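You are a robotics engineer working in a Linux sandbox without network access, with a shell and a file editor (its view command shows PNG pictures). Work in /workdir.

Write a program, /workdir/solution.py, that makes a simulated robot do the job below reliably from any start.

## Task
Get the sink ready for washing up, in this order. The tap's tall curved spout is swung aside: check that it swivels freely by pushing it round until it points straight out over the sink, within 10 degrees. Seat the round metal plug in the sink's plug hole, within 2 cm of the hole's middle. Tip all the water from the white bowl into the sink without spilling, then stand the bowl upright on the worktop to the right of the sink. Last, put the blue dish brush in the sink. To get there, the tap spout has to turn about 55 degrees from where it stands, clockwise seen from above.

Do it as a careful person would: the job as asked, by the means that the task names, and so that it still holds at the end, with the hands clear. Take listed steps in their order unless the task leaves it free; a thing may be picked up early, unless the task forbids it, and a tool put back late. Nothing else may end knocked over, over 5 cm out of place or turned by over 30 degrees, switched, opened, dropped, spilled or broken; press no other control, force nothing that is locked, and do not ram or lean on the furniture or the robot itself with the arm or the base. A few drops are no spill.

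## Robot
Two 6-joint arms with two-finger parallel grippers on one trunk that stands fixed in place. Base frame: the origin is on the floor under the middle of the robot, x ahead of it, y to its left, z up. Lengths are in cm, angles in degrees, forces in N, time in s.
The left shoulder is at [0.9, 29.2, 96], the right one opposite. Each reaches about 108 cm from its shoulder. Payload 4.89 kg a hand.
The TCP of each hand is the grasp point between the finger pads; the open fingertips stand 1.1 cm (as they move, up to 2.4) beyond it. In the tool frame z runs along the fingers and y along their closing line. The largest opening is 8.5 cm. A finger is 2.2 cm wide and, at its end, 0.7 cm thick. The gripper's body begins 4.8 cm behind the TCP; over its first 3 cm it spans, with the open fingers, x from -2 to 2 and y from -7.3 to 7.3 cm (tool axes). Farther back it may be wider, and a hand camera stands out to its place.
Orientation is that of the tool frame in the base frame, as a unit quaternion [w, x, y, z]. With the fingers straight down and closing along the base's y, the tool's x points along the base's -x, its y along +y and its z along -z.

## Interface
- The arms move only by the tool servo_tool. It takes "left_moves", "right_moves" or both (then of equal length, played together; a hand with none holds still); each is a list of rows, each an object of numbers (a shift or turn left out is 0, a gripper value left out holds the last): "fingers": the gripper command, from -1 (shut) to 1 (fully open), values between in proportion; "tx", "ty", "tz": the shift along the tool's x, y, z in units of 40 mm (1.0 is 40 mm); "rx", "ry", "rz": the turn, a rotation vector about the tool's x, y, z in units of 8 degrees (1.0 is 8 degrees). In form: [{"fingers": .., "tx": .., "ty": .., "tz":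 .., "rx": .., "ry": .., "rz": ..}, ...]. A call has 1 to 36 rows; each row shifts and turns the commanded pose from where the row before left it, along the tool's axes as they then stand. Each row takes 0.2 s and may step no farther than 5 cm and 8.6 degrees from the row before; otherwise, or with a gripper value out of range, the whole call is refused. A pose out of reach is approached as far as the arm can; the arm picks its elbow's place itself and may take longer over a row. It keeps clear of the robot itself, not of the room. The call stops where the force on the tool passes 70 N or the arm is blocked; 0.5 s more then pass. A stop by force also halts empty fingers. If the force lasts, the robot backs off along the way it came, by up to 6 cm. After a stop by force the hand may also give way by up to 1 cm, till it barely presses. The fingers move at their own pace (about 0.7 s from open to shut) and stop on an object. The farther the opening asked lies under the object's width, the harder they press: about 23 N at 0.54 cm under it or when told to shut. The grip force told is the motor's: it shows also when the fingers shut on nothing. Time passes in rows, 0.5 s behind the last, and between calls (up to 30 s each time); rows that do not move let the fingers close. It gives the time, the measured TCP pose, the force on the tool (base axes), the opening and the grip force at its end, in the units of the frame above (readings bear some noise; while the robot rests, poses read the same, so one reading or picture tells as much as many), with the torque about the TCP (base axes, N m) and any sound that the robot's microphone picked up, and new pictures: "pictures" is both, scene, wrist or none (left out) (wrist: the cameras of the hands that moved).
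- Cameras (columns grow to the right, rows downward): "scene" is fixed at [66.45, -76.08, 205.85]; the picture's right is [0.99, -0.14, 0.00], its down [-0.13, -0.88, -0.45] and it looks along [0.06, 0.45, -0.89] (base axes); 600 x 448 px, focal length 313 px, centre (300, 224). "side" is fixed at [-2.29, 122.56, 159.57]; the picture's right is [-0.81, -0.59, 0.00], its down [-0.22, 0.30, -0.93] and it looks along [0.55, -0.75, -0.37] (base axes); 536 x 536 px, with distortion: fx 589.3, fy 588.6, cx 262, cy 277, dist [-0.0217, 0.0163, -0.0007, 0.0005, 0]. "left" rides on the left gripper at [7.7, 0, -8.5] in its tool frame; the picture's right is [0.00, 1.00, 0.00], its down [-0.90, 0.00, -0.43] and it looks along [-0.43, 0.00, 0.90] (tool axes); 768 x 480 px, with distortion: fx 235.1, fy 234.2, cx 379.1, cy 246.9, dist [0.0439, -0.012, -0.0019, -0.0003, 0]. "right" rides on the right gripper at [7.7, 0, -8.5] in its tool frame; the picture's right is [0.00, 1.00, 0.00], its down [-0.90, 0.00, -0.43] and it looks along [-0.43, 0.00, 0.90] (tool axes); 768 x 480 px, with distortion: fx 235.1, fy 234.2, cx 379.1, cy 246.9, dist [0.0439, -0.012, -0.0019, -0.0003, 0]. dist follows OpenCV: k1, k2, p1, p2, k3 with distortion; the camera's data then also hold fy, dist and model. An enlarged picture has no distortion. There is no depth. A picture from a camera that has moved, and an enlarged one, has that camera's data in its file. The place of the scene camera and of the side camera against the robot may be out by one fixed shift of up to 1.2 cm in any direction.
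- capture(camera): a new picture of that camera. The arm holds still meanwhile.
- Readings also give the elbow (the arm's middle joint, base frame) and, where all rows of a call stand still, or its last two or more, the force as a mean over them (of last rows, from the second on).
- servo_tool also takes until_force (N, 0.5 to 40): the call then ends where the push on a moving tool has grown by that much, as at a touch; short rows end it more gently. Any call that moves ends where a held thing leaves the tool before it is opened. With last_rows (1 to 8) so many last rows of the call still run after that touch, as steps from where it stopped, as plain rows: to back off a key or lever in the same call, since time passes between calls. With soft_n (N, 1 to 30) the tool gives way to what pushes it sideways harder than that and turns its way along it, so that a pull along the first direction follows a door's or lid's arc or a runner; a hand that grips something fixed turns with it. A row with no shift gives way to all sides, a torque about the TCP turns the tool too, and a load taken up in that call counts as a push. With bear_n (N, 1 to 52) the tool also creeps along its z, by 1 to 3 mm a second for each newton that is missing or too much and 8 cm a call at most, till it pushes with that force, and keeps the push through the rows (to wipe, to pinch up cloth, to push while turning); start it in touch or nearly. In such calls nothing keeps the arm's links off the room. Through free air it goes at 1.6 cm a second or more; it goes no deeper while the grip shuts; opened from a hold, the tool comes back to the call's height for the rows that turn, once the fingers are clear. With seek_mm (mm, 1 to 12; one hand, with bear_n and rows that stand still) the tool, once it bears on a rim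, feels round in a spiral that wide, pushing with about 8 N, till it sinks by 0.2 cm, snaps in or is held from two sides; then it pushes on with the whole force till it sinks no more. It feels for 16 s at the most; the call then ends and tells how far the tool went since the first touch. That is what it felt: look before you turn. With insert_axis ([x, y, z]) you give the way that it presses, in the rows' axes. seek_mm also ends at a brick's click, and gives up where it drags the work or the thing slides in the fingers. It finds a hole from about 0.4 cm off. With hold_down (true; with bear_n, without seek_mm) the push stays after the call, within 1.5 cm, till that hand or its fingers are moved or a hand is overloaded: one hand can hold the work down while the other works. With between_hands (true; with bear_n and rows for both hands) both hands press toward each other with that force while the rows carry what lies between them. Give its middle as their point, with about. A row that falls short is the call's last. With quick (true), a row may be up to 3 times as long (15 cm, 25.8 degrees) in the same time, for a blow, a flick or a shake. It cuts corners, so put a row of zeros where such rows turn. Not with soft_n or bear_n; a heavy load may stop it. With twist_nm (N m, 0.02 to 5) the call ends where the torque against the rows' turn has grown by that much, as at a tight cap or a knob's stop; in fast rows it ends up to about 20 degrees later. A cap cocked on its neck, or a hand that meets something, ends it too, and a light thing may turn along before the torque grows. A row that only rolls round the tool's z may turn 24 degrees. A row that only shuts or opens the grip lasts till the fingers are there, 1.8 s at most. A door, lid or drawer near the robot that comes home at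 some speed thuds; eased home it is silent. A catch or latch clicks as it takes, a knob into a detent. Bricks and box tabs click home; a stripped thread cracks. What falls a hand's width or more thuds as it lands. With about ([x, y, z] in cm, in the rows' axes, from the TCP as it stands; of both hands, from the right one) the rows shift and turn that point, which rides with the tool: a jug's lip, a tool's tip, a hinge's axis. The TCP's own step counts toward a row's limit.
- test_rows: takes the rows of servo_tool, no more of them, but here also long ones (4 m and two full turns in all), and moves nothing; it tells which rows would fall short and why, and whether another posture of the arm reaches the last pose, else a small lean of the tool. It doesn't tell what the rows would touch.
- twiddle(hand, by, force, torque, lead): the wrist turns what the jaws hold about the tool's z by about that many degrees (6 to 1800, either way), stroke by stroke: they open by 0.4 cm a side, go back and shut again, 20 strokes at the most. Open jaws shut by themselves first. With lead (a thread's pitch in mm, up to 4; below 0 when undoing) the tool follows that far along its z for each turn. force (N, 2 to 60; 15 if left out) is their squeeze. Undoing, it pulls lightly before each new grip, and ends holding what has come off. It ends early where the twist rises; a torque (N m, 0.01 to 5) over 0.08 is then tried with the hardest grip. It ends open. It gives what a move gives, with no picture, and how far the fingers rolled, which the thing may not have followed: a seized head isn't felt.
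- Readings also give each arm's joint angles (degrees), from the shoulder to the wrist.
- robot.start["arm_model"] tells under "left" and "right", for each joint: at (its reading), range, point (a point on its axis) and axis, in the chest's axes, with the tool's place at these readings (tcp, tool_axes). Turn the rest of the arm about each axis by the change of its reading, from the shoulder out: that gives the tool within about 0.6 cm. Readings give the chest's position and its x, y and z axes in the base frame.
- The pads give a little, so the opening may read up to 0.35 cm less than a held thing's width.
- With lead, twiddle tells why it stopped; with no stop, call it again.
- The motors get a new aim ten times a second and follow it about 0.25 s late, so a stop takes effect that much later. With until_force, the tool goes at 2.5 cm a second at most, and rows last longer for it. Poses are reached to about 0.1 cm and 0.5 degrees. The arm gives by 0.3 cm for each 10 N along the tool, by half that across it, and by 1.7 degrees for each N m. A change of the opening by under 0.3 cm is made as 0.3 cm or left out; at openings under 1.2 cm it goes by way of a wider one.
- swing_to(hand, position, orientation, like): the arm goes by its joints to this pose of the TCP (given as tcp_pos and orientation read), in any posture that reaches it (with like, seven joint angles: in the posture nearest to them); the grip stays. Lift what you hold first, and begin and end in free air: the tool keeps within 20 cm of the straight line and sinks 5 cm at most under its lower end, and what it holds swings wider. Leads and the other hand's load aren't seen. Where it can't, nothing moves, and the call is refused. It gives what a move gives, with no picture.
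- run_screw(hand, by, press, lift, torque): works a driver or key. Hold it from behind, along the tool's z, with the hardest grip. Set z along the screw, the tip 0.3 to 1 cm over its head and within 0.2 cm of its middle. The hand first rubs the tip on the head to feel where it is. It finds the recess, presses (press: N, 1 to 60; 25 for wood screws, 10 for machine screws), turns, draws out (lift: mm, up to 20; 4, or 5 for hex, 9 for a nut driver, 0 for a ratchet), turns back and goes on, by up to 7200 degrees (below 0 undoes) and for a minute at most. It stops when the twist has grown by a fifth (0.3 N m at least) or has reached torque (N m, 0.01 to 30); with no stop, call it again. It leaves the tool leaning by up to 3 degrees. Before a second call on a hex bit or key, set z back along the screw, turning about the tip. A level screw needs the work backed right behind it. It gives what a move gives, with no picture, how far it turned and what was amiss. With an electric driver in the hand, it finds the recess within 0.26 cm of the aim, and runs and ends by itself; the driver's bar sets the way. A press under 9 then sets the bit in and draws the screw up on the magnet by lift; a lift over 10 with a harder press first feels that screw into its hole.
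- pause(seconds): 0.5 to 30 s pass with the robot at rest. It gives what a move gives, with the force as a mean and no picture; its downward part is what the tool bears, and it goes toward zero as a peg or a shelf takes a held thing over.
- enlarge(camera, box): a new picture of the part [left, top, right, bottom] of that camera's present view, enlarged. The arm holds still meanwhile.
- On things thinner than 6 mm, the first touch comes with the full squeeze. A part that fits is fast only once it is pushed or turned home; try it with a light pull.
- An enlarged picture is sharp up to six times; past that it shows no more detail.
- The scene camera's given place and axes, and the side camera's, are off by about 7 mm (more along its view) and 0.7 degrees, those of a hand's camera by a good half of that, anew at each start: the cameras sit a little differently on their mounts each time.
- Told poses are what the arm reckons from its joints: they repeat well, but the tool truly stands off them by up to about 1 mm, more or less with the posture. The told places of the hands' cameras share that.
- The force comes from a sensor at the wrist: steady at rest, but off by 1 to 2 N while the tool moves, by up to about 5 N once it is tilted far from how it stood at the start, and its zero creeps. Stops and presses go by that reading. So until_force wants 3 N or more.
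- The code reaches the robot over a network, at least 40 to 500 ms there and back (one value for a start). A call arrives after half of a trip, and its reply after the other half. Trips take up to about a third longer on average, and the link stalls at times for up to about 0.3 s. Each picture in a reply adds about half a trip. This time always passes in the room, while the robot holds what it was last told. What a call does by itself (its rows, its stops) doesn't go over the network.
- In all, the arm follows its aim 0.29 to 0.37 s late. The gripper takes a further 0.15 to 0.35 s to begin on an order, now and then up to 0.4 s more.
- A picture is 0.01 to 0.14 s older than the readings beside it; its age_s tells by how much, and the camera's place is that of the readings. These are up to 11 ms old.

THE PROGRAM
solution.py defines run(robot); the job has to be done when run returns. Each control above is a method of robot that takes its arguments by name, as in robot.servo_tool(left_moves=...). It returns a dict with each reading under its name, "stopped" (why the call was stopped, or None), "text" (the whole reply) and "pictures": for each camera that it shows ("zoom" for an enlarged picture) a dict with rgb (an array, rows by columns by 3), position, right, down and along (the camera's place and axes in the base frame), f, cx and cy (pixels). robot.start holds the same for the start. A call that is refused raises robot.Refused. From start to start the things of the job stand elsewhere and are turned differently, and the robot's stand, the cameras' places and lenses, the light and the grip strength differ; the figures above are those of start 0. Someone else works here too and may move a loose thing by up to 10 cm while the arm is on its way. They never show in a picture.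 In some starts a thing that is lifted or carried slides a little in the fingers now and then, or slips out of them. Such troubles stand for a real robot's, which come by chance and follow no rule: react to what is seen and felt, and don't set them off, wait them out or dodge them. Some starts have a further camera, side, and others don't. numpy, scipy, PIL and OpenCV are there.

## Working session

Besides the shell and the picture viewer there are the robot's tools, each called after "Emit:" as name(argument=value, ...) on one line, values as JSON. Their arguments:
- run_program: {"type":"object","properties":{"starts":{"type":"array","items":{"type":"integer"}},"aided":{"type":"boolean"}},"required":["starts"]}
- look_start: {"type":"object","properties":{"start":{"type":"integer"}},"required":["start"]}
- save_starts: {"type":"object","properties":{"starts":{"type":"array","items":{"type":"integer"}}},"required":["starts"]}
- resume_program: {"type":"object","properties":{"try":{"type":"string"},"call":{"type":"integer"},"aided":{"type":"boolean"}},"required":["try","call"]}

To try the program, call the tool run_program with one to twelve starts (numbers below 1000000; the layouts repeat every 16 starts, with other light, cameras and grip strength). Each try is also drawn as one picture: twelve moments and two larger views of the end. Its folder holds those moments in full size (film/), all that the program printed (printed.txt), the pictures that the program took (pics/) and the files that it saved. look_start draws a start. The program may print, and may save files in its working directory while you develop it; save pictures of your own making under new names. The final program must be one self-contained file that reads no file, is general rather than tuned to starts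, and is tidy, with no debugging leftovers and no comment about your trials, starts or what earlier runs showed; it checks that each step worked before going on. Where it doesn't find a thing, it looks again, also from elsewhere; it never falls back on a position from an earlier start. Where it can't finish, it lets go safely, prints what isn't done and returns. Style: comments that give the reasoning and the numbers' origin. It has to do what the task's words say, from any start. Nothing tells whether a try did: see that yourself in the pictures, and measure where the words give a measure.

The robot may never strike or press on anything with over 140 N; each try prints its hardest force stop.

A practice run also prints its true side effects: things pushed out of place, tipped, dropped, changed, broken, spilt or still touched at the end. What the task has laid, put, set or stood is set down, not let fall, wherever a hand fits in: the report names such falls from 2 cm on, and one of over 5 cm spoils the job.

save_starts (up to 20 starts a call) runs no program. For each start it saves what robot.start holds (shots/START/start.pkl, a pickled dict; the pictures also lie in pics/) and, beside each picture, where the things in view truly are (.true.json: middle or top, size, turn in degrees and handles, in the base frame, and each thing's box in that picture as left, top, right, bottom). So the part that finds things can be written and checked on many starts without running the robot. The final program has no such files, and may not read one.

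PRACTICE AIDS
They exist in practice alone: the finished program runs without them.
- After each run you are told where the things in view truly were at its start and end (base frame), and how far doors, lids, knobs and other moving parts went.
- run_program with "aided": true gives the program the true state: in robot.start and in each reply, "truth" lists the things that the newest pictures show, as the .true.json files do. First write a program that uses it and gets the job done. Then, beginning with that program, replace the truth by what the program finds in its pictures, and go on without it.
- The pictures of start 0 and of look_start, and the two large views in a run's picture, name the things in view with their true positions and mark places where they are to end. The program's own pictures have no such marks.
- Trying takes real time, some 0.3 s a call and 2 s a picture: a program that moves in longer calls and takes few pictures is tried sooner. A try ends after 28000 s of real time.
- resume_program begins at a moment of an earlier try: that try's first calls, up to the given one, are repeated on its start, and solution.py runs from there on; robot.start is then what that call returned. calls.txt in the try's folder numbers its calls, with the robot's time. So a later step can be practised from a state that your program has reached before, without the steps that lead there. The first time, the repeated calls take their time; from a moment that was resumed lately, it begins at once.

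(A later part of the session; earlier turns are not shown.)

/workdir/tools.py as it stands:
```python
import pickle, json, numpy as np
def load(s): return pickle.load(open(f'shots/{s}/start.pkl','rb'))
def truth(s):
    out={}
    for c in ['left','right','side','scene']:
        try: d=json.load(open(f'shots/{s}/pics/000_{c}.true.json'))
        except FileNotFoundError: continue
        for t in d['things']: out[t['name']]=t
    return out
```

View /workdir/my/scene0.png

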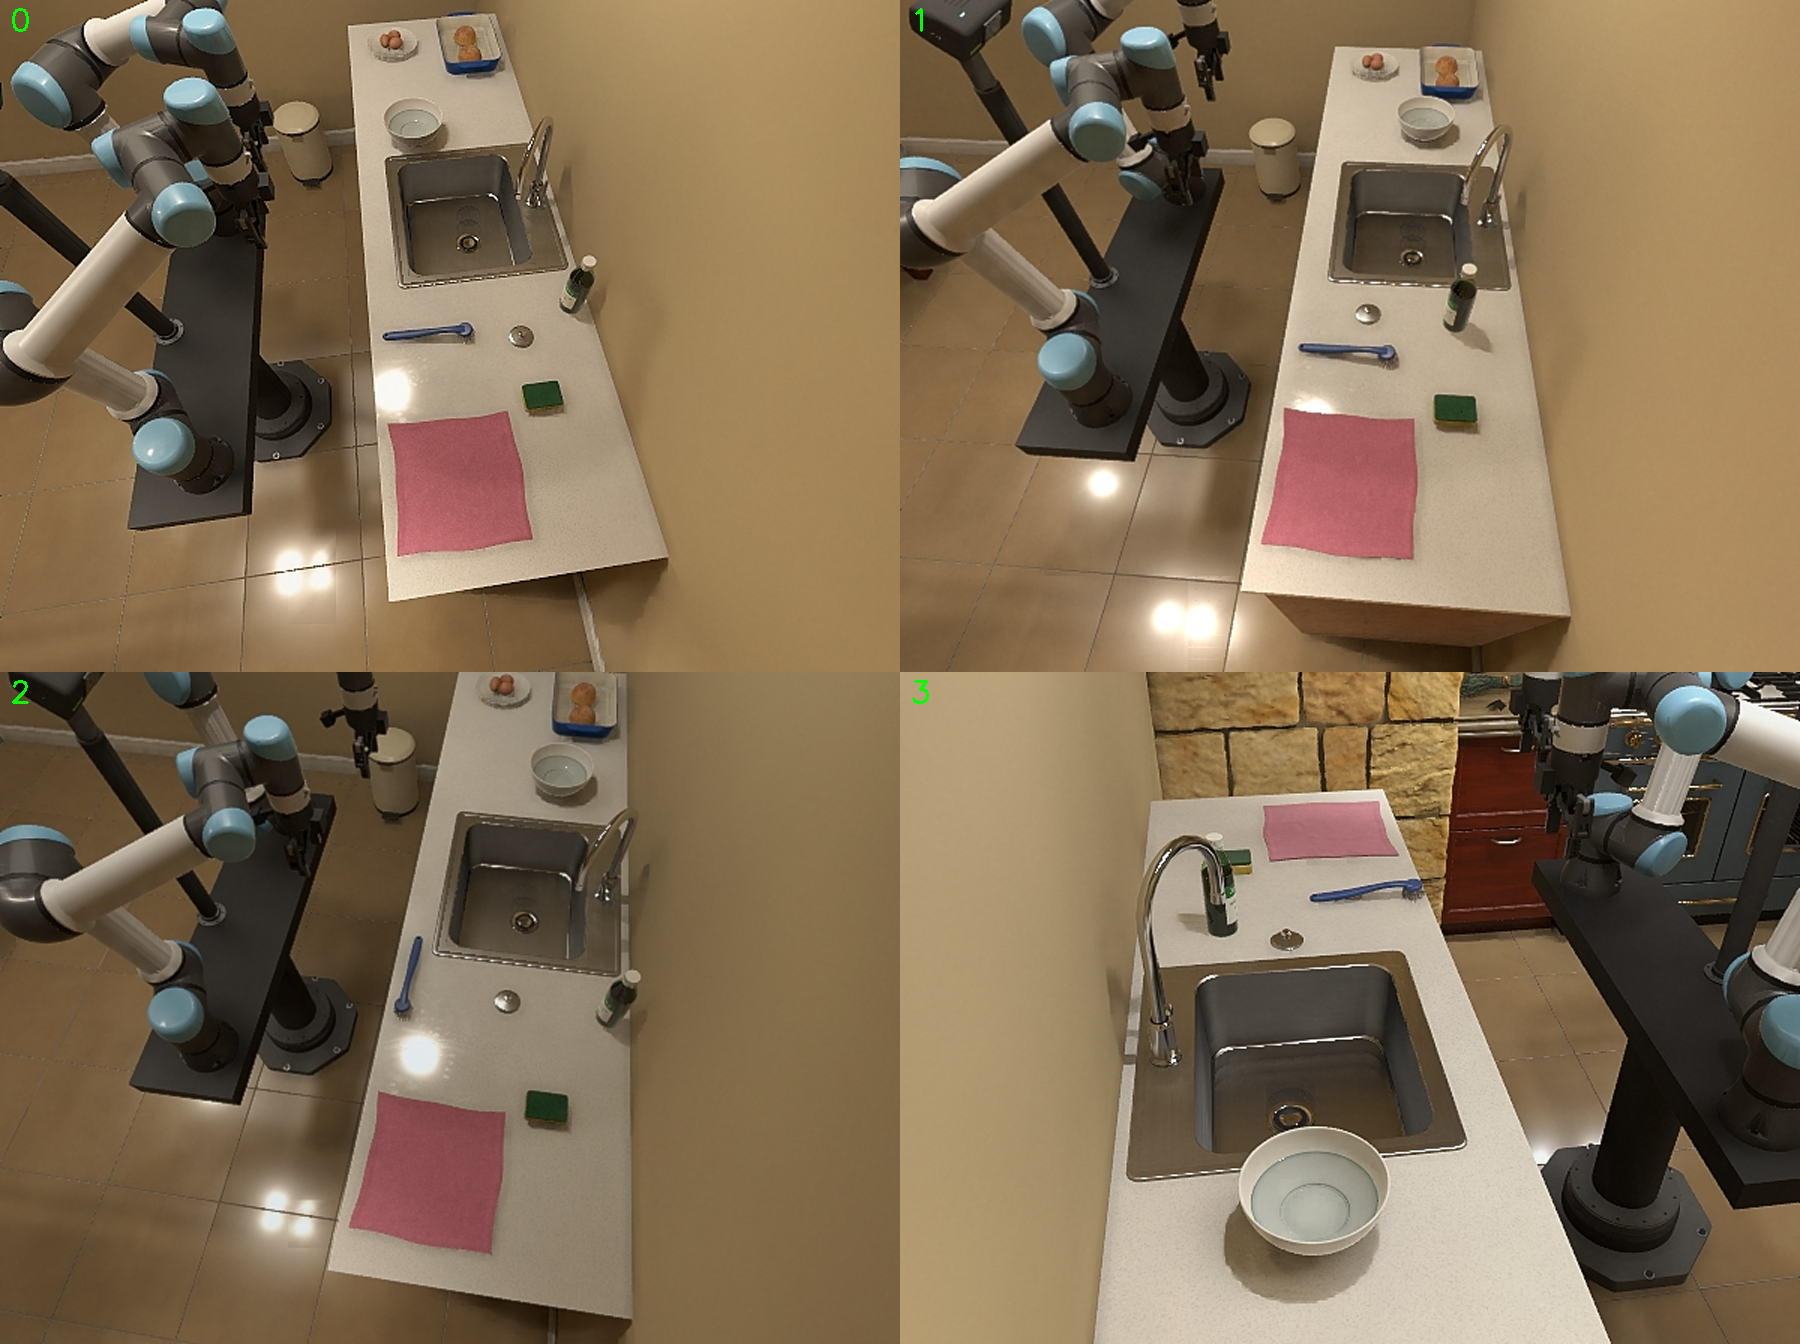

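View /workdir/my/scene1.png

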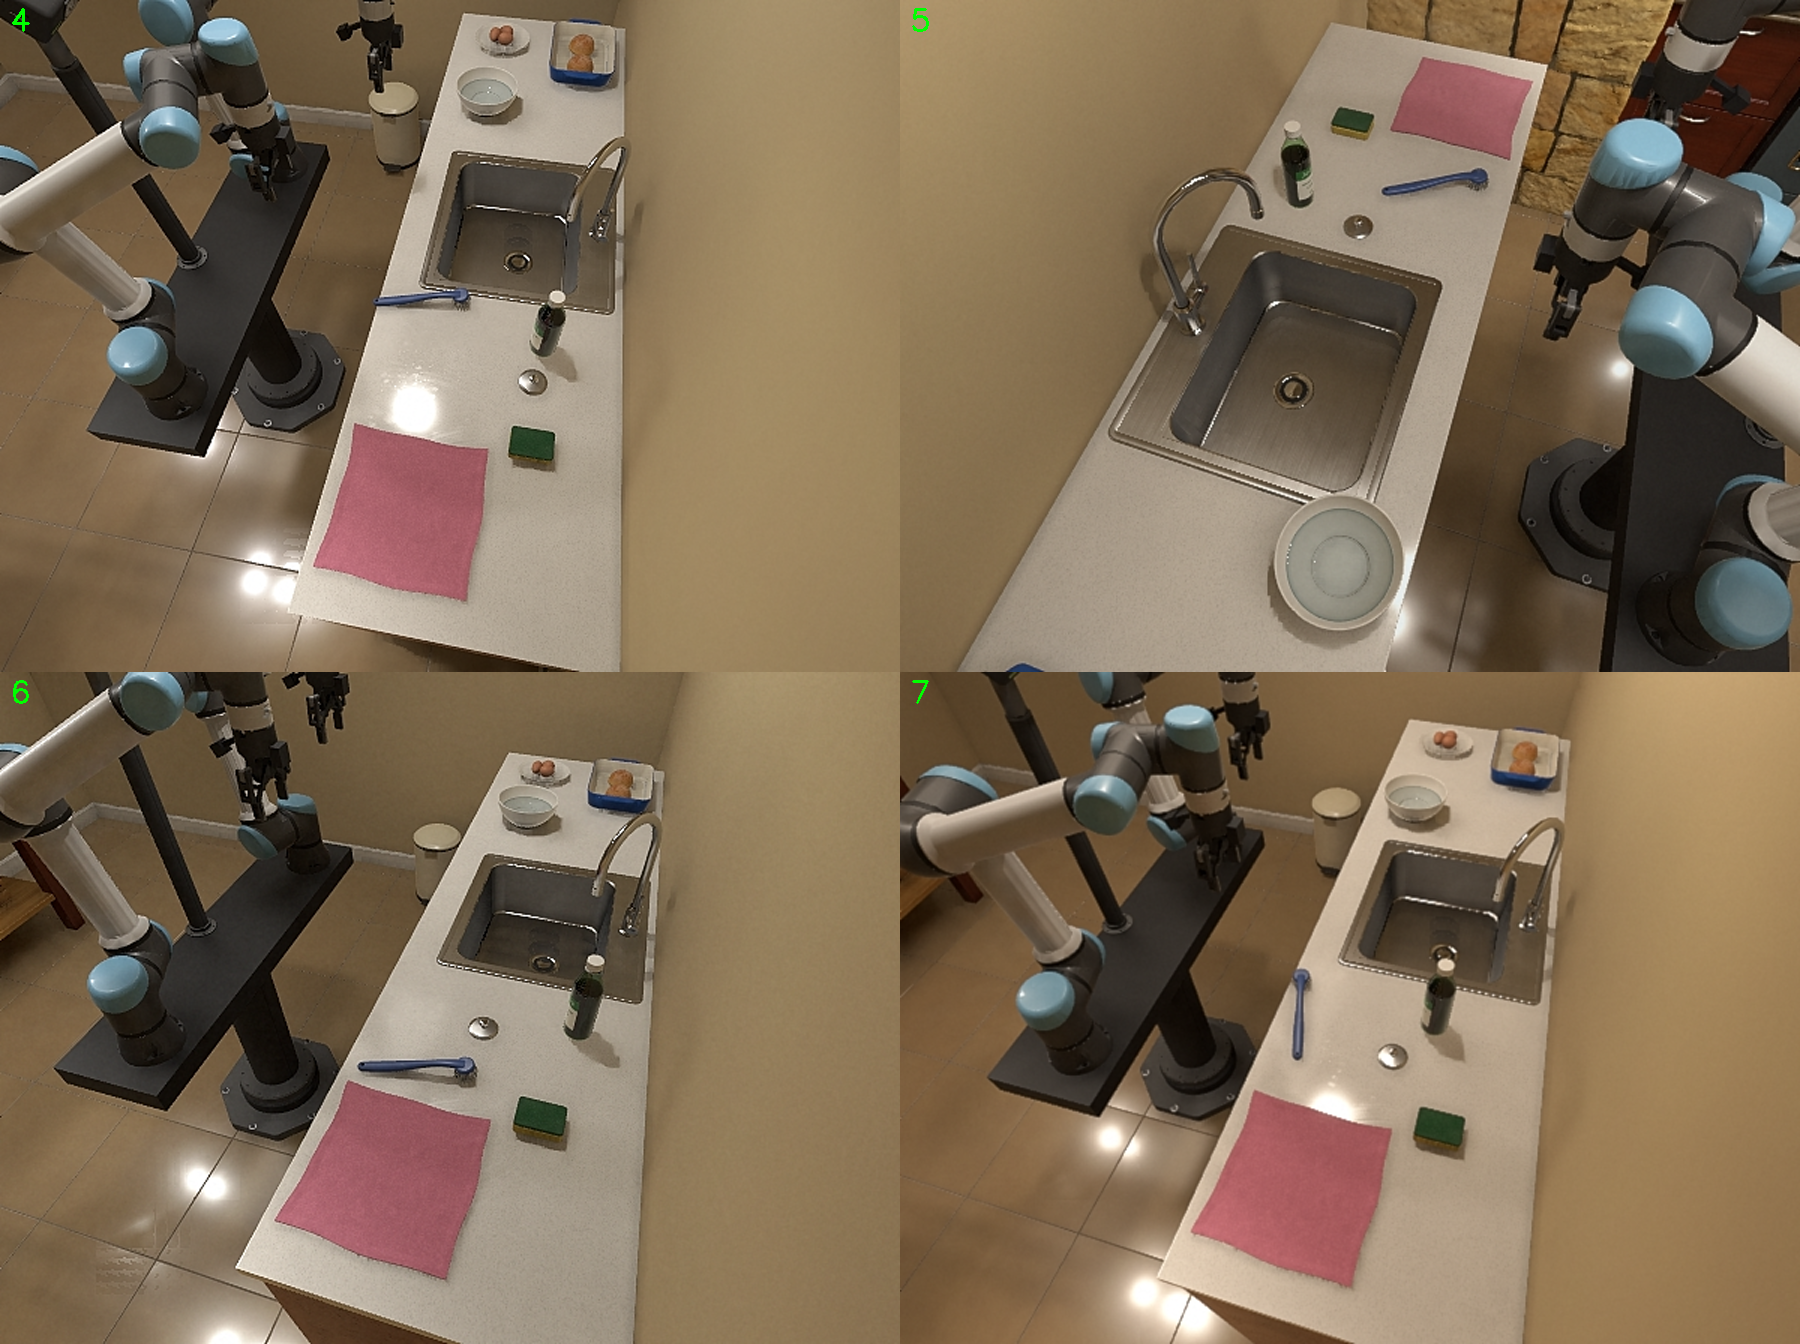

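View /workdir/my/scene2.png

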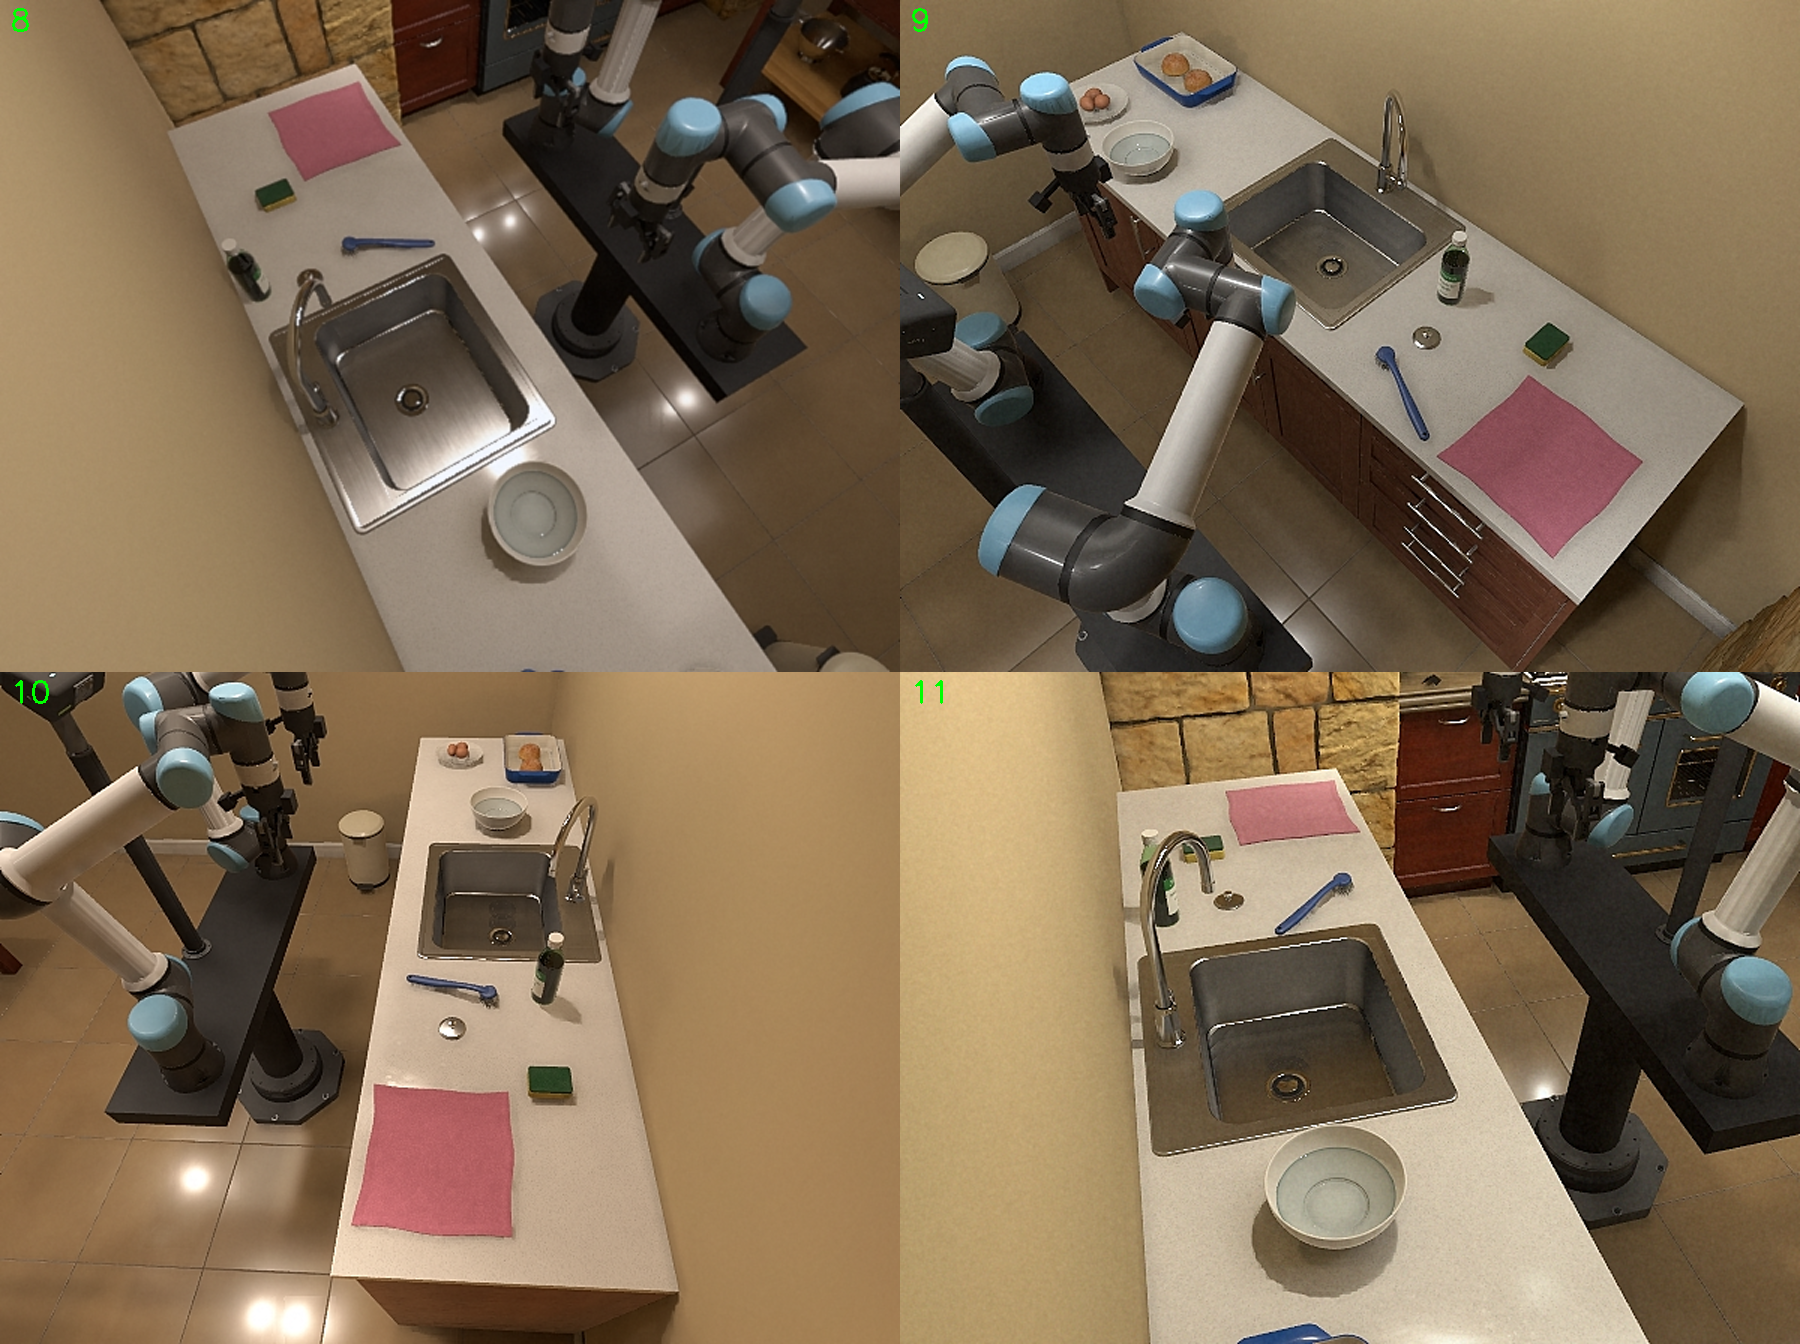

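View /workdir/my/scene3.png

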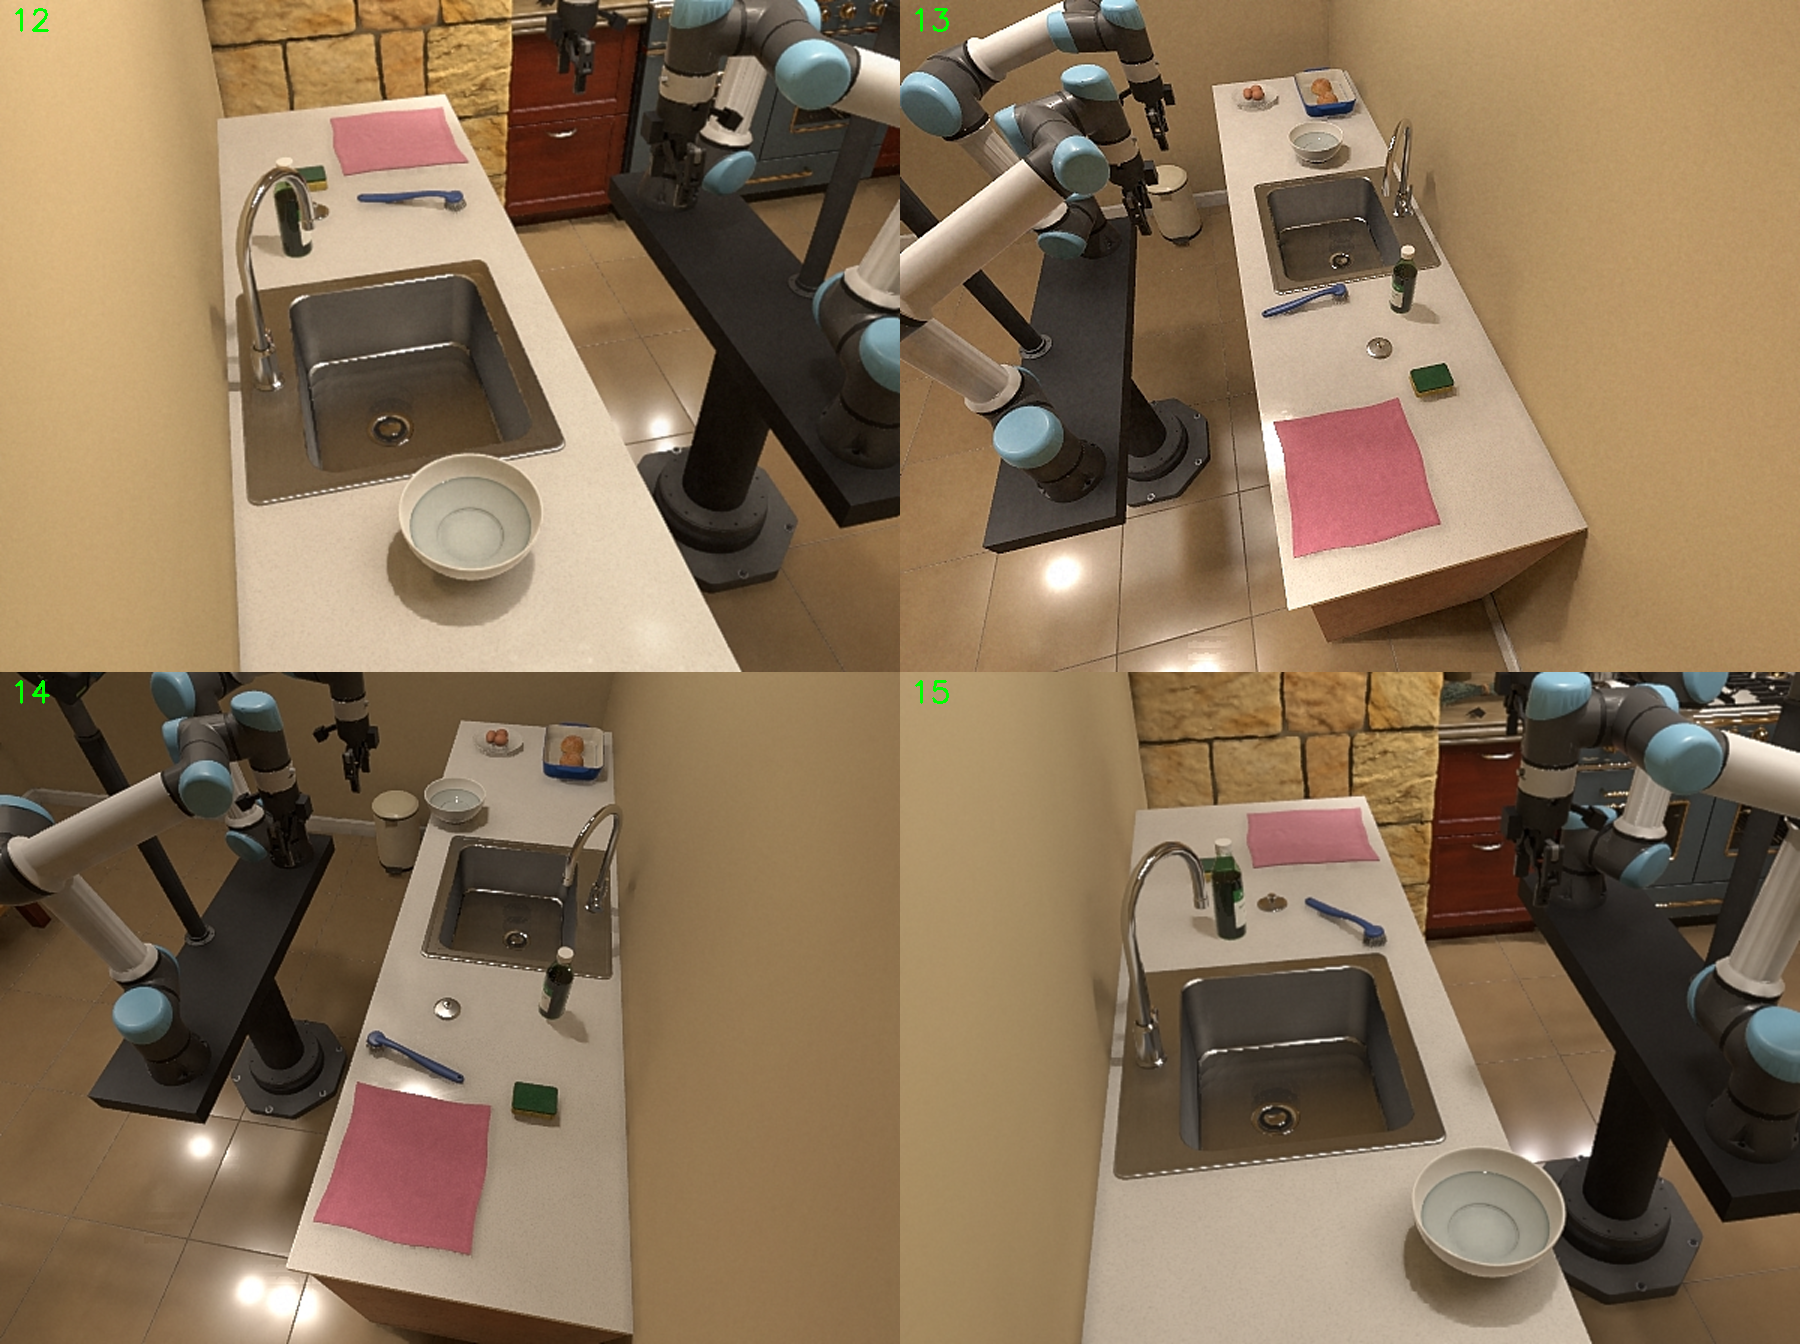

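```bash
cd /workdir; cat > explib.py <<'E'
import numpy as np, cv2, pickle
from scipy.spatial.transform import Rotation as Rot

def quat_R(q): return Rot.from_quat([q[1],q[2],q[3],q[0]]).as_matrix()
def R_quat(R):
    x,y,z,w=Rot.from_matrix(R).as_quat(); return [float(w),float(x),float(y),float(z)]
def rot(axis,deg):
    a=np.asarray(axis,float); return Rot.from_rotvec(a/np.linalg.norm(a)*np.radians(deg)).as_matrix()
DOWN=np.array([[-1.,0,0],[0,1,0],[0,0,-1]])
X,Y,Z=np.eye(3)
def tool(yaw=0,tilt=0,toward=0):
    t=np.radians(toward)
    return rot([np.sin(t),-np.cos(t),0],tilt)@rot(Z,yaw)@DOWN

class Kin:
    def __init__(s,start,hand):
        m=start['arm_model'][hand]; C=np.array(start['chest axes']).T; c=np.array(start['chest position'])
        k=[0,1,3,4,5,6]; s.k=k
        s.at=np.array(m['at'])[k]; s.range=np.array(m['range'])[k]
        s.pt=np.array(m['point'])[k]@C.T+c; ax=np.array(m['axis'])[k]@C.T; s.ax=ax/np.linalg.norm(ax,axis=1)[:,None]
        s.tcp=C@np.array(m['tcp'])+c; s.R=C@np.array(m['tool_axes']).T
    def fk(s,q):
        R=np.eye(3); t=np.zeros(3); P=[];A=[]
        for i in range(6):
            P.append(R@s.pt[i]+t); A.append(R@s.ax[i])
            Ri=cv2.Rodrigues(s.ax[i]*np.radians(q[i]-s.at[i]))[0]
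            t=t+R@(s.pt[i]-Ri@s.pt[i]); R=R@Ri
        return R@s.tcp+t,R@s.R,np.array(P),np.array(A)
    def ik(s,p,R,q,n=60):
        q=np.array(q,float)
        for _ in range(n):
            pp,RR,P,A=s.fk(q)
            e=np.r_[p-pp,30*cv2.Rodrigues(R@RR.T)[0].ravel()]
            if np.linalg.norm(e)<0.02: return q,True
            J=np.vstack([np.cross(A,pp-P).T,30*A.T])
            dq=np.degrees(J.T@np.linalg.solve(J@J.T+0.5*np.eye(6),e))
            dq*=min(1,15/np.abs(dq).max())
            q=np.clip(q+dq,s.range[:,0],s.range[:,1])
        return q,False

class Bot:
    def __init__(s,robot):
        s.r=robot; s.last=robot.start; s.n=0
    def pose(s,h): return np.array(s.last[h+'_tcp_pos'],float),quat_R(s.last[h+'_orientation'])
    def rows(s,p0,R0,p,R,step=4.,turn=8.):
        rv=Rot.from_matrix(R0.T@R).as_rotvec()
        n=int(max(1,np.ceil(np.linalg.norm(p-p0)/step),np.ceil(np.degrees(np.linalg.norm(rv))/turn)))
        out=[];Rc=R0
        for i in range(n):
            d=Rc.T@(p-p0)/n/4; r=np.degrees(rv)/n/8
            out.append(dict(tx=float(d[0]),ty=float(d[1]),tz=float(d[2]),rx=float(r[0]),ry=float(r[1]),rz=float(r[2])))
            Rc=Rc@Rot.from_rotvec(rv/n).as_matrix()
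        return out
    def go(s,h,p,R=None,step=4.,turn=8.,fingers=None,show=True,**kw):
        p0,R0=s.pose(h); p=np.array(p,float); R=R0 if R is None else R
        rows=s.rows(p0,R0,p,R,step,turn)
        if fingers is not None: rows[0]['fingers']=fingers
        for i in range(0,len(rows),36):
            s.last=s.r.servo_tool(**{h+'_moves':rows[i:i+36]},**kw)
            if s.last['stopped']: break
        if show: s.show(h,p,R)
        return s.last
    def show(s,h,p=None,R=None):
        l=s.last; pp,RR=s.pose(h)
        e='' if p is None else f"err {np.round(pp-p,2)} {np.round(np.degrees(Rot.from_matrix(RR@R.T).as_rotvec()),1)}"
        print(f"t={l['t']:.1f} {h} {pp} {e} F={l[h+'_ft_force']} T={l[h+'_torque']} gap={l[h+'_finger_gap']} gf={l[h+'_gripper_force']} q={l[h+'_joint angles']} stop={l['stopped']}")
    def grip(s,h,v,n=1):
        s.last=s.r.servo_tool(**{h+'_moves':[dict(fingers=v)]*n}); s.show(h); return s.last
    def cap(s,c):
        r=s.r.capture(camera=c); return r['pictures'][c]
    def zoom(s,c,pic,P,half):
        u=project(pic,np.array([P],float))[0]; H,W=pic['rgb'].shape[:2]
        box=[int(max(0,u[0]-half)),int(max(0,u[1]-half)),int(min(W,u[0]+half)),int(min(H,u[1]+half))]
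        r=s.r.enlarge(camera=c,box=box); z=r['pictures']['zoom']
        print('zoom',box,{k:(v if k!='rgb' else v.shape) for k,v in z.items()}); return z

def project(pic,P):
    d=np.asarray(P,float)-pic['position']
    z=d@pic['along']; x=d@pic['right']/z; y=d@pic['down']/z
    if pic.get('dist') is not None:
        k1,k2,p1,p2,k3=pic['dist']; r2=x*x+y*y; g=1+k1*r2+k2*r2*r2+k3*r2**3
        x,y=x*g+2*p1*x*y+p2*(r2+2*x*x),y*g+p1*(r2+2*y*y)+2*p2*x*y
    return np.stack([pic['f']*x+pic['cx'],pic.get('fy',pic['f'])*y+pic['cy']],-1)
E
python3 - <<'E'
from explib import *
from tools import *
np.set_printoptions(precision=1,suppress=True)
d=load(0)
for h in ['left','right']:
    K=Kin(d,h); print(h,K.fk(K.at)[0], K.fk(K.at)[2])
K=Kin(d,'left')
for p,R in [((75,25,115),tool()),((87.3,25,76),tool()),((92.3,15,76),tool()),((75,60,120),tool()),((70,25,130),tool(0,30,0)),((85,5,122),tool(0,80,0))]:
    print(p,K.ik(np.array(p,float),R,K.at))
K=Kin(d,'right')
for p,R in [((85,-22,115),tool()),((93.8,-22,93),tool()),((93.8,-22,93),tool(0,15,0)),((75,11,76),tool()),((87.3,25,76),tool(0,40,35))]:
    print(p,K.ik(np.array(p,float),R,K.at))
E
cat > exp1.py <<'E'
def run(robot):
    b=Bot(robot)
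    T={t['name']:t for t in robot.start['truth']} if isinstance(robot.start['truth'],list) else robot.start['truth']
    print(T.keys())
    print(robot.start.keys())
    b.go('right',[70,-25,120],tool())
    p=b.cap('right')
    b.go('right',[88,-22,101],tool(0,10,0))
    p=b.cap('right'); b.zoom('right',p,[93.8,-22,92],64)
    b.go('right',[86,-22,97],tool(0,75,0))
    p=b.cap('right'); b.zoom('right',p,[93.8,-22,92],64)
    b.go('right',[66,-18,110],tool(90))
    p=b.cap('right'); b.zoom('right',p,[68.9,-18,93],150)
    b.go('right',[45,-25,125],tool())
    b.go('left',[70,25,125],tool())
    p=b.cap('left'); b.zoom('left',p,[87.3,25,74],40)
    b.go('left',[75,25,122],tool(0,50,0))
    p=b.cap('left'); b.zoom('left',p,[103,20,118],200)
    b.go('left',[73,60,118],tool())
    p=b.cap('left'); b.zoom('left',p,[73.2,59.8,97],110)
    s=b.cap('side'); b.zoom('side',s,[73.2,59.8,95],65); b.zoom('side',s,[103.3,18.6,112],95);b.zoom('side',s,[80,-20,93],70)
E
cat explib.py exp1.py > solution.py
```

```text
left [ 35.4  15.8 127.7] [[  6.   42.   96. ]
 [  0.9  29.2  96. ]
 [ -3.   44.8 137.4]
 [ 30.8  31.3 151.9]
 [ 26.1  19.5 151.9]
 [ 35.4  15.8 141.9]]
right [ 37.6  -9.6 131.6] [[  6.  -42.   96. ]
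 [ -0.6 -29.9  96. ]
 [  4.  -42.3 138.4]
 [ 34.8 -25.6 155.8]
 [ 28.8 -14.4 155.8]
 [ 37.6  -9.6 145.8]]
(75, 25, 115) (array([ 2.9, 29.7, 51. , 80.7, 90. ,  3. ]), True)
(87.3, 25, 76) (array([  2.5,  59.8,  56.2, 116. ,  90. ,   2.5]), True)
(92.3, 15, 76) (array([  8.8,  74.2,  26.6, 100.8,  90. ,   8.8]), True)
(75, 60, 120) (array([-25.5,  32.5,  39.1,  71.6,  90. , -25.5]), True)
(70, 25, 130) (array([  3.9,   7.9,  70.5, 108.3,  92. ,   3.4]), True)
(85, 5, 122) (array([ 22.2,  38.1,  71.4, 188.7, 111.8,   4.1]), True)
(85, -22, 115) (array([ 4.8, 63.2,  2. , 51.7, 90. ,  4.7]), False)
(93.8, -22, 93) (array([ 4.3, 75.8,  2. , 74.1, 90. ,  4.3]), False)
(93.8, -22, 93) (array([  4.6,  54.6,  45.5, 115. ,  91.2,   4.5]), True)
(75, 11, 76) (array([ 28.7,  66.4,  42.7, 109.1,  90. ,  28.7]), True)
(87.3, 25, 76) (array([ 31.7,  92.5,   6.2, 138.7,  87.9,  32.5]), True)
```

Emit:
run_program(starts=[0], aided=true)

```text
start 0: the program ran to its end; ended at 36 s after 25 calls; force stops 0; side effects: none; picture: runs/002_start0/film.png
truly, at the start (base frame, cm): tap spout middle [103.3, 18.6, 118.2], turned to 55.0 degrees (shut 0.0, open 60.0); plug middle [93.8, -22.0, 92.3], turned 167.0 degrees; kitchen sink plug hole top [87.3, 25.0, 74.0], turned -90.0 degrees; washing-up bowl middle [73.2, 59.8, 95.2], turned 173.0 degrees; sink bowl middle [84.5, 25.0, 75.2], turned -90.0 degrees; right worktop top [83.8, -42.3, 91.0], turned -90.0 degrees; dish brush middle [68.9, -18.0, 93.0], turned -5.0 degrees; sink bowl inside top [84.3, 25.0, 74.0], turned -90.0 degrees
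truly, at the end (base frame, cm): tap spout middle [103.3, 18.6, 118.2], turned to 55.0 degrees (shut 0.0, open 60.0); plug middle [93.8, -22.0, 92.3], turned 167.0 degrees; kitchen sink plug hole top [87.3, 25.0, 74.0], turned -90.0 degrees; washing-up bowl middle [73.2, 59.8, 95.2], turned 173.0 degrees; sink bowl middle [84.5, 25.0, 75.2], turned -90.0 degrees; right worktop top [83.8, -42.3, 91.0], turned -90.0 degrees; dish brush middle [68.9, -18.0, 93.0], turned -5.0 degrees; sink bowl inside top [84.3, 25.0, 74.0], turned -90.0 degrees
truly, parts that move: tap spout turns from 0 (shut) to 60 (open) degrees: 55 at the start, 55 to 55 on the way, 55 at the end; top drawer slides from 0 (shut) to 475 (open) mm: 0 at the start, 0 to 0 on the way, 0 at the end; second drawer slides from 0 (shut) to 475 (open) mm: 0 at the start, 0 to 0 on the way, 0 at the end; tap lever turns from 0 (shut) to 40 (open) degrees: -0 at the start, -0 to -0 on the way, -0 at the end
age_s': 0.039, 'rgb': (480, 768, 3)}
t=21.6 right [ 45.01 -24.97 125.02] err [0.01 0.03 0.02] [0.  0.  0.2] F=[0.1, -0.2, 0.5] T=[0.03, 0.05, 0.0] gap=8.52 gf=0.0 q=[5.3, -9.6, 0.0, 82.8, 73.2, 90.0, 5.1] stop=None
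t=24.4 left [ 69.98  25.03 125.08] err [-0.02  0.03  0.08] [ 0.   0.1 -0.1] F=[-0.1, -0.4, 0.0] T=[0.03, -0.01, 0.01] gap=8.52 gf=0.1 q=[3.2, 26.1, 0.0, 41.3, 67.2, 90.0, 3.1] stop=None
zoom [338, 195, 418, 275] {'position': array([ 62.36,  25.11, 133.5 ]), 'right': array([7.e-04, 1.e+00, 9.e-04]), 'down': array([ 0.9025, -0.0011,  0.4308]), 'along': array([ 4.308e-01,  5.000e-04, -9.025e-01]), 'f': 1408.5, 'cx': 390.4, 'cy': 311.1, 'age_s': 0.031, 'rgb': (480, 768, 3)}
t=28.0 left [ 75.06  25.   121.99] err [ 0.06  0.   -0.01] [-0.  -0.2  0.1] F=[-2.0, 2.4, -1.0] T=[-0.2, -0.28, -0.31] gap=8.52 gf=0.0 q=[4.1, 9.2, 0.0, 92.8, 152.1, 93.3, 2.8] stop=None
zoom [147, 84, 547, 480] {'position': array([ 63.71,  25.06, 121.5 ]), 'right': array([-4.4e-03,  1.0e+00,  5.0e-04]), 'down': array([2.454e-01, 7.000e-04, 9.695e-01]), 'along': array([ 0.9695,  0.0044, -0.2454]), 'f': 290.7, 'cx': 421.1, 'cy': 197.7, 'age_s': 0.029, 'rgb': (480, 768, 3)}
t=32.0 left [ 72.9   60.01 118.04] err [-0.1   0.01  0.04] [-0.2 -0.2 -0.1] F=[0.0, -0.3, -0.1] T=[0.04, 0.01, -0.01] gap=8.52 gf=0.1 q=[-26.3, 27.5, 0.0, 49.9, 77.5, 89.7, -26.4] stop=None
zoom [266, 92, 486, 312] {'position': array([ 65.25,  60.15, 126.45]), 'right': array([ 1.e-04,  1.e+00, -8.e-04]), 'down': array([9.008e-01, 3.000e-04, 4.341e-01]), 'along': array([ 4.341e-01, -8.000e-04, -9.008e-01]), 'f': 518.4, 'cx': 390.5, 'cy': 336.0, 'age_s': 0.039, 'rgb': (480, 768, 3)}
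zoom [73, 341, 203, 471] {'position': array([ -2.29, 122.56, 159.57]), 'right': array([-0.8061, -0.5918,  0.    ]), 'down': array([-0.219 ,  0.2983, -0.929 ]), 'along': array([ 0.5498, -0.7488, -0.3701]), 'f': 2408.1, 'cx': 776.5, 'cy': -262.0, 'age_s': 0.097, 'rgb': (536, 536, 3)}
zoom [76, 143, 266, 333] {'position': array([ -2.29, 122.56, 159.57]), 'right': array([-0.8061, -0.5918,  0.    ]), 'down': array([-0.219 ,  0.2983, -0.929 ]), 'along': array([ 0.5498, -0.7488, -0.3701]), 'f': 1655.8, 'cx': 524.5, 'cy': 377.8, 'age_s': 0.068, 'rgb': (536, 536, 3)}
zoom [252, 211, 392, 351] {'position': array([ -2.29, 122.56, 159.57]), 'right': array([-0.8061, -0.5918,  0.    ]), 'down': array([-0.219 ,  0.2983, -0.929 ]), 'along': array([ 0.5498, -0.7488, -0.3701]), 'f': 2251.1, 'cx': 38.3, 'cy': 252.3, 'age_s': 0.086, 'rgb': (536, 536, 3)}
```

```bash
cd /workdir; ls runs/002_start0 runs/002_start0/pics; cat runs/002_start0/calls.txt | cut -c1-200; head -c 2500 runs/002_start0/printed.txt
```

```text
runs/002_start0:
calls.txt
film
film.png
pics
printed.txt
solution.py

runs/002_start0/pics:
000_left.json
000_left.png
000_right.json
000_right.png
000_scene.json
000_scene.png
000_side.json
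000_side.png
002_right.json
002_right.png
005_right.json
005_right.png
006_zoom.json
006_zoom.png
008_right.json
008_right.png
009_zoom.json
009_zoom.png
012_right.json
012_right.png
013_zoom.json
013_zoom.png
017_left.json
017_left.png
018_zoom.json
018_zoom.png
020_left.json
020_left.png
021_zoom.json
021_zoom.png
024_left.json
024_left.png
025_zoom.json
025_zoom.png
026_side.json
026_side.png
027_zoom.json
027_zoom.png
028_zoom.json
028_zoom.png
029_zoom.json
029_zoom.png
1 3.9 s servo_tool
2 4.2 s capture
3 7.1 s servo_tool
4 7.5 s capture
5 8.1 s enlarge
6 11.1 s servo_tool
7 11.5 s capture
8 12.1 s enlarge
9 17.0 s servo_tool
10 17.4 s capture
11 17.9 s enlarge
12 21.6 s servo_tool
13 24.4 s servo_tool
14 24.8 s capture
15 25.4 s enlarge
16 28.0 s servo_tool
17 28.4 s capture
18 29.0 s enlarge
19 32.0 s servo_tool
20 32.4 s capture
21 33.0 s enlarge
22 33.5 s capture
23 34.1 s enlarge
24 34.7 s enlarge
25 35.2 s enlarge
dict_keys(['tap spout', 'plug', 'kitchen sink plug hole', 'washing-up bowl', 'sink bowl', 'right worktop', 'dish brush', 'sink bowl inside'])
dict_keys(['stopped', 'text', 't', 'left_tcp_pos', 'left_orientation', 'left_ft_force', 'left_torque', 'left_finger_gap', 'left_gripper_force', 'left_joint angles', 'left_elbow', 'right_tcp_pos', 'right_orientation', 'right_ft_force', 'right_torque', 'right_finger_gap', 'right_gripper_force', 'right_joint angles', 'right_elbow', 'chest position', 'chest axes', 'truth', 'pictures', 'arm_model'])
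t=3.9 right [ 69.99 -25.03 120.  ] err [-0.01 -0.03  0.  ] [0. 0. 0.] F=[-0.3, -0.3, 0.0] T=[0.03, -0.03, 0.0] gap=8.52 gf=0.0 q=[3.2, 23.2, 0.0, 53.4, 76.5, 90.0, 3.2] stop=None
t=7.1 right [ 87.98 -22.05 101.08] err [-0.02 -0.05  0.08] [ 0.1 -0.1 -0.1] F=[-0.3, -0.7, -0.2] T=[0.08, -0.04, 0.03] gap=8.52 gf=0.0 q=[4.7, 45.2, 0.0, 48.8, 104.1, 90.8, 4.8] stop=None
zoom [314, 212, 442, 340] {'position': array([ 78.92, -21.98, 108.06]), 'right': array([5.0e-04, 1.0e+00, 2.6e-03]), 'down': array([ 0.8116, -0.002 ,  0.5841]), 'along': array([ 0.5841,  0.0019, -0.8116]), 'f': 881.8, 'cx': 388.0, 'cy': 130.9, 'age_s': 0.036, 'rgb': (480, 768, 3)}
t=11.1 right [ 86.14 -22.01  98.16] err [ 0.14 -0.01  1.16] [0.1 6.3 0.1] F=[0.5, -0.9, -0.2] T=[0.02, 0.04, 0.14] gap=8.52 gf=0.0 q=[6.4, 43.9, 0.0, 93.9, 206.3, 95.8, 2.4] stop=stopped in row 9 (right hand): the arm was blocked (forearm on something outside); the commanded pose is now the measured one
zoom [313, 138, 441, 266] {'position': array([ 75.45, -21.95,  94.07]), 'right': array([-0.0022,  1.    ,  0.003 ]), 'down': array([-0.075 , -0.0031,  0.9972]), 'along': array([0.9972, 0.002 , 0.075 ]), 'f': 886.4, 'cx': 391.7, 'cy': 407.6, 'age_s': 0.045, 'rgb': (480, 768, 3)}
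t=17.0 right [ 66.09 -17.98 109.8 ] err [ 0.09  0.02 -0.2 ] [0.3 0.2 0. ] F=[0.3, -0.7, 0.4] T=[0.11, 0.04, 0.02] gap=8.52 gf=0.2 q=[9.7, 19.5, 0.0, 73.4, 92.8, 89.7, -80.3] stop=None
zoom [203, 59, 503, 359] {'position': array([ 66.1 , -25.62, 118.2 ]), 'right': array([-1.0e+00, -8.0e-04,  2.6e-03]), 'down': array([3.000e-04, 9.001e-01, 4.356e-01]), 'along': array([-0.0027,  0.4356, -0.9001]), 'f': 382.0, 'cx': 424.5, 'cy': 298.4, 'age_s': 0.039, 'rgb': (480, 768, 3)}
t=21.6 right [ 45.01 -24.97 125.02] err [0.01 0.03 0.02] [0.  0.  0.2] F=[0.1, -0.2, 0.5] T=[0.03, 0.05, 0.0] gap=8.52 gf=0.0 q=[5.3, -9.6, 0.0, 82.8, 73.2, 90.0, 5.1] stop=None
t=24.4 left [ 69.98  25.03 125.08] err [-0.02  0.03  0.08] [ 0.   0.1 -0.1]
```

```bash
cd /workdir; cat > mont.py <<'E'
import sys,cv2,numpy as np
def mont(files,out,cols=2,w=768):
    ims=[]
    for f in files:
        im=cv2.imread(f) if isinstance(f,str) else f
        im=cv2.resize(im,(w,int(round(im.shape[0]*w/im.shape[1]))),interpolation=cv2.INTER_AREA if im.shape[1]>w else cv2.INTER_CUBIC)
        if isinstance(f,str): cv2.putText(im,'/'.join(f.split('/')[-3:]).replace('pics/','').replace('.png',''),(5,16),0,0.5,(0,255,0),1)
        ims.append(im)
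    rows=[]
    for i in range(0,len(ims),cols):
        r=ims[i:i+cols]; h=max(x.shape[0] for x in r)
        r=[np.pad(x,((0,h-x.shape[0]),(0,0),(0,0))) for x in r]
        while len(r)<cols: r.append(np.zeros_like(r[0]))
        rows.append(np.hstack(r))
    cv2.imwrite(out,np.vstack(rows))
if __name__=='__main__':
    mont(sys.argv[4:],sys.argv[1],int(sys.argv[2]),int(sys.argv[3]))
E
P=runs/002_start0/pics; python3 mont.py my/a.png 2 768 $P/002_right.png $P/005_right.png $P/006_zoom.png $P/009_zoom.png $P/013_zoom.png $P/017_left.png; python3 mont.py my/b.png 2 768 $P/018_zoom.png $P/021_zoom.png $P/024_left.png $P/025_zoom.png;  python3 mont.py my/c.png 3 536 $P/027_zoom.png $P/028_zoom.png $P/029_zoom.png
```

```text
(no output)
```

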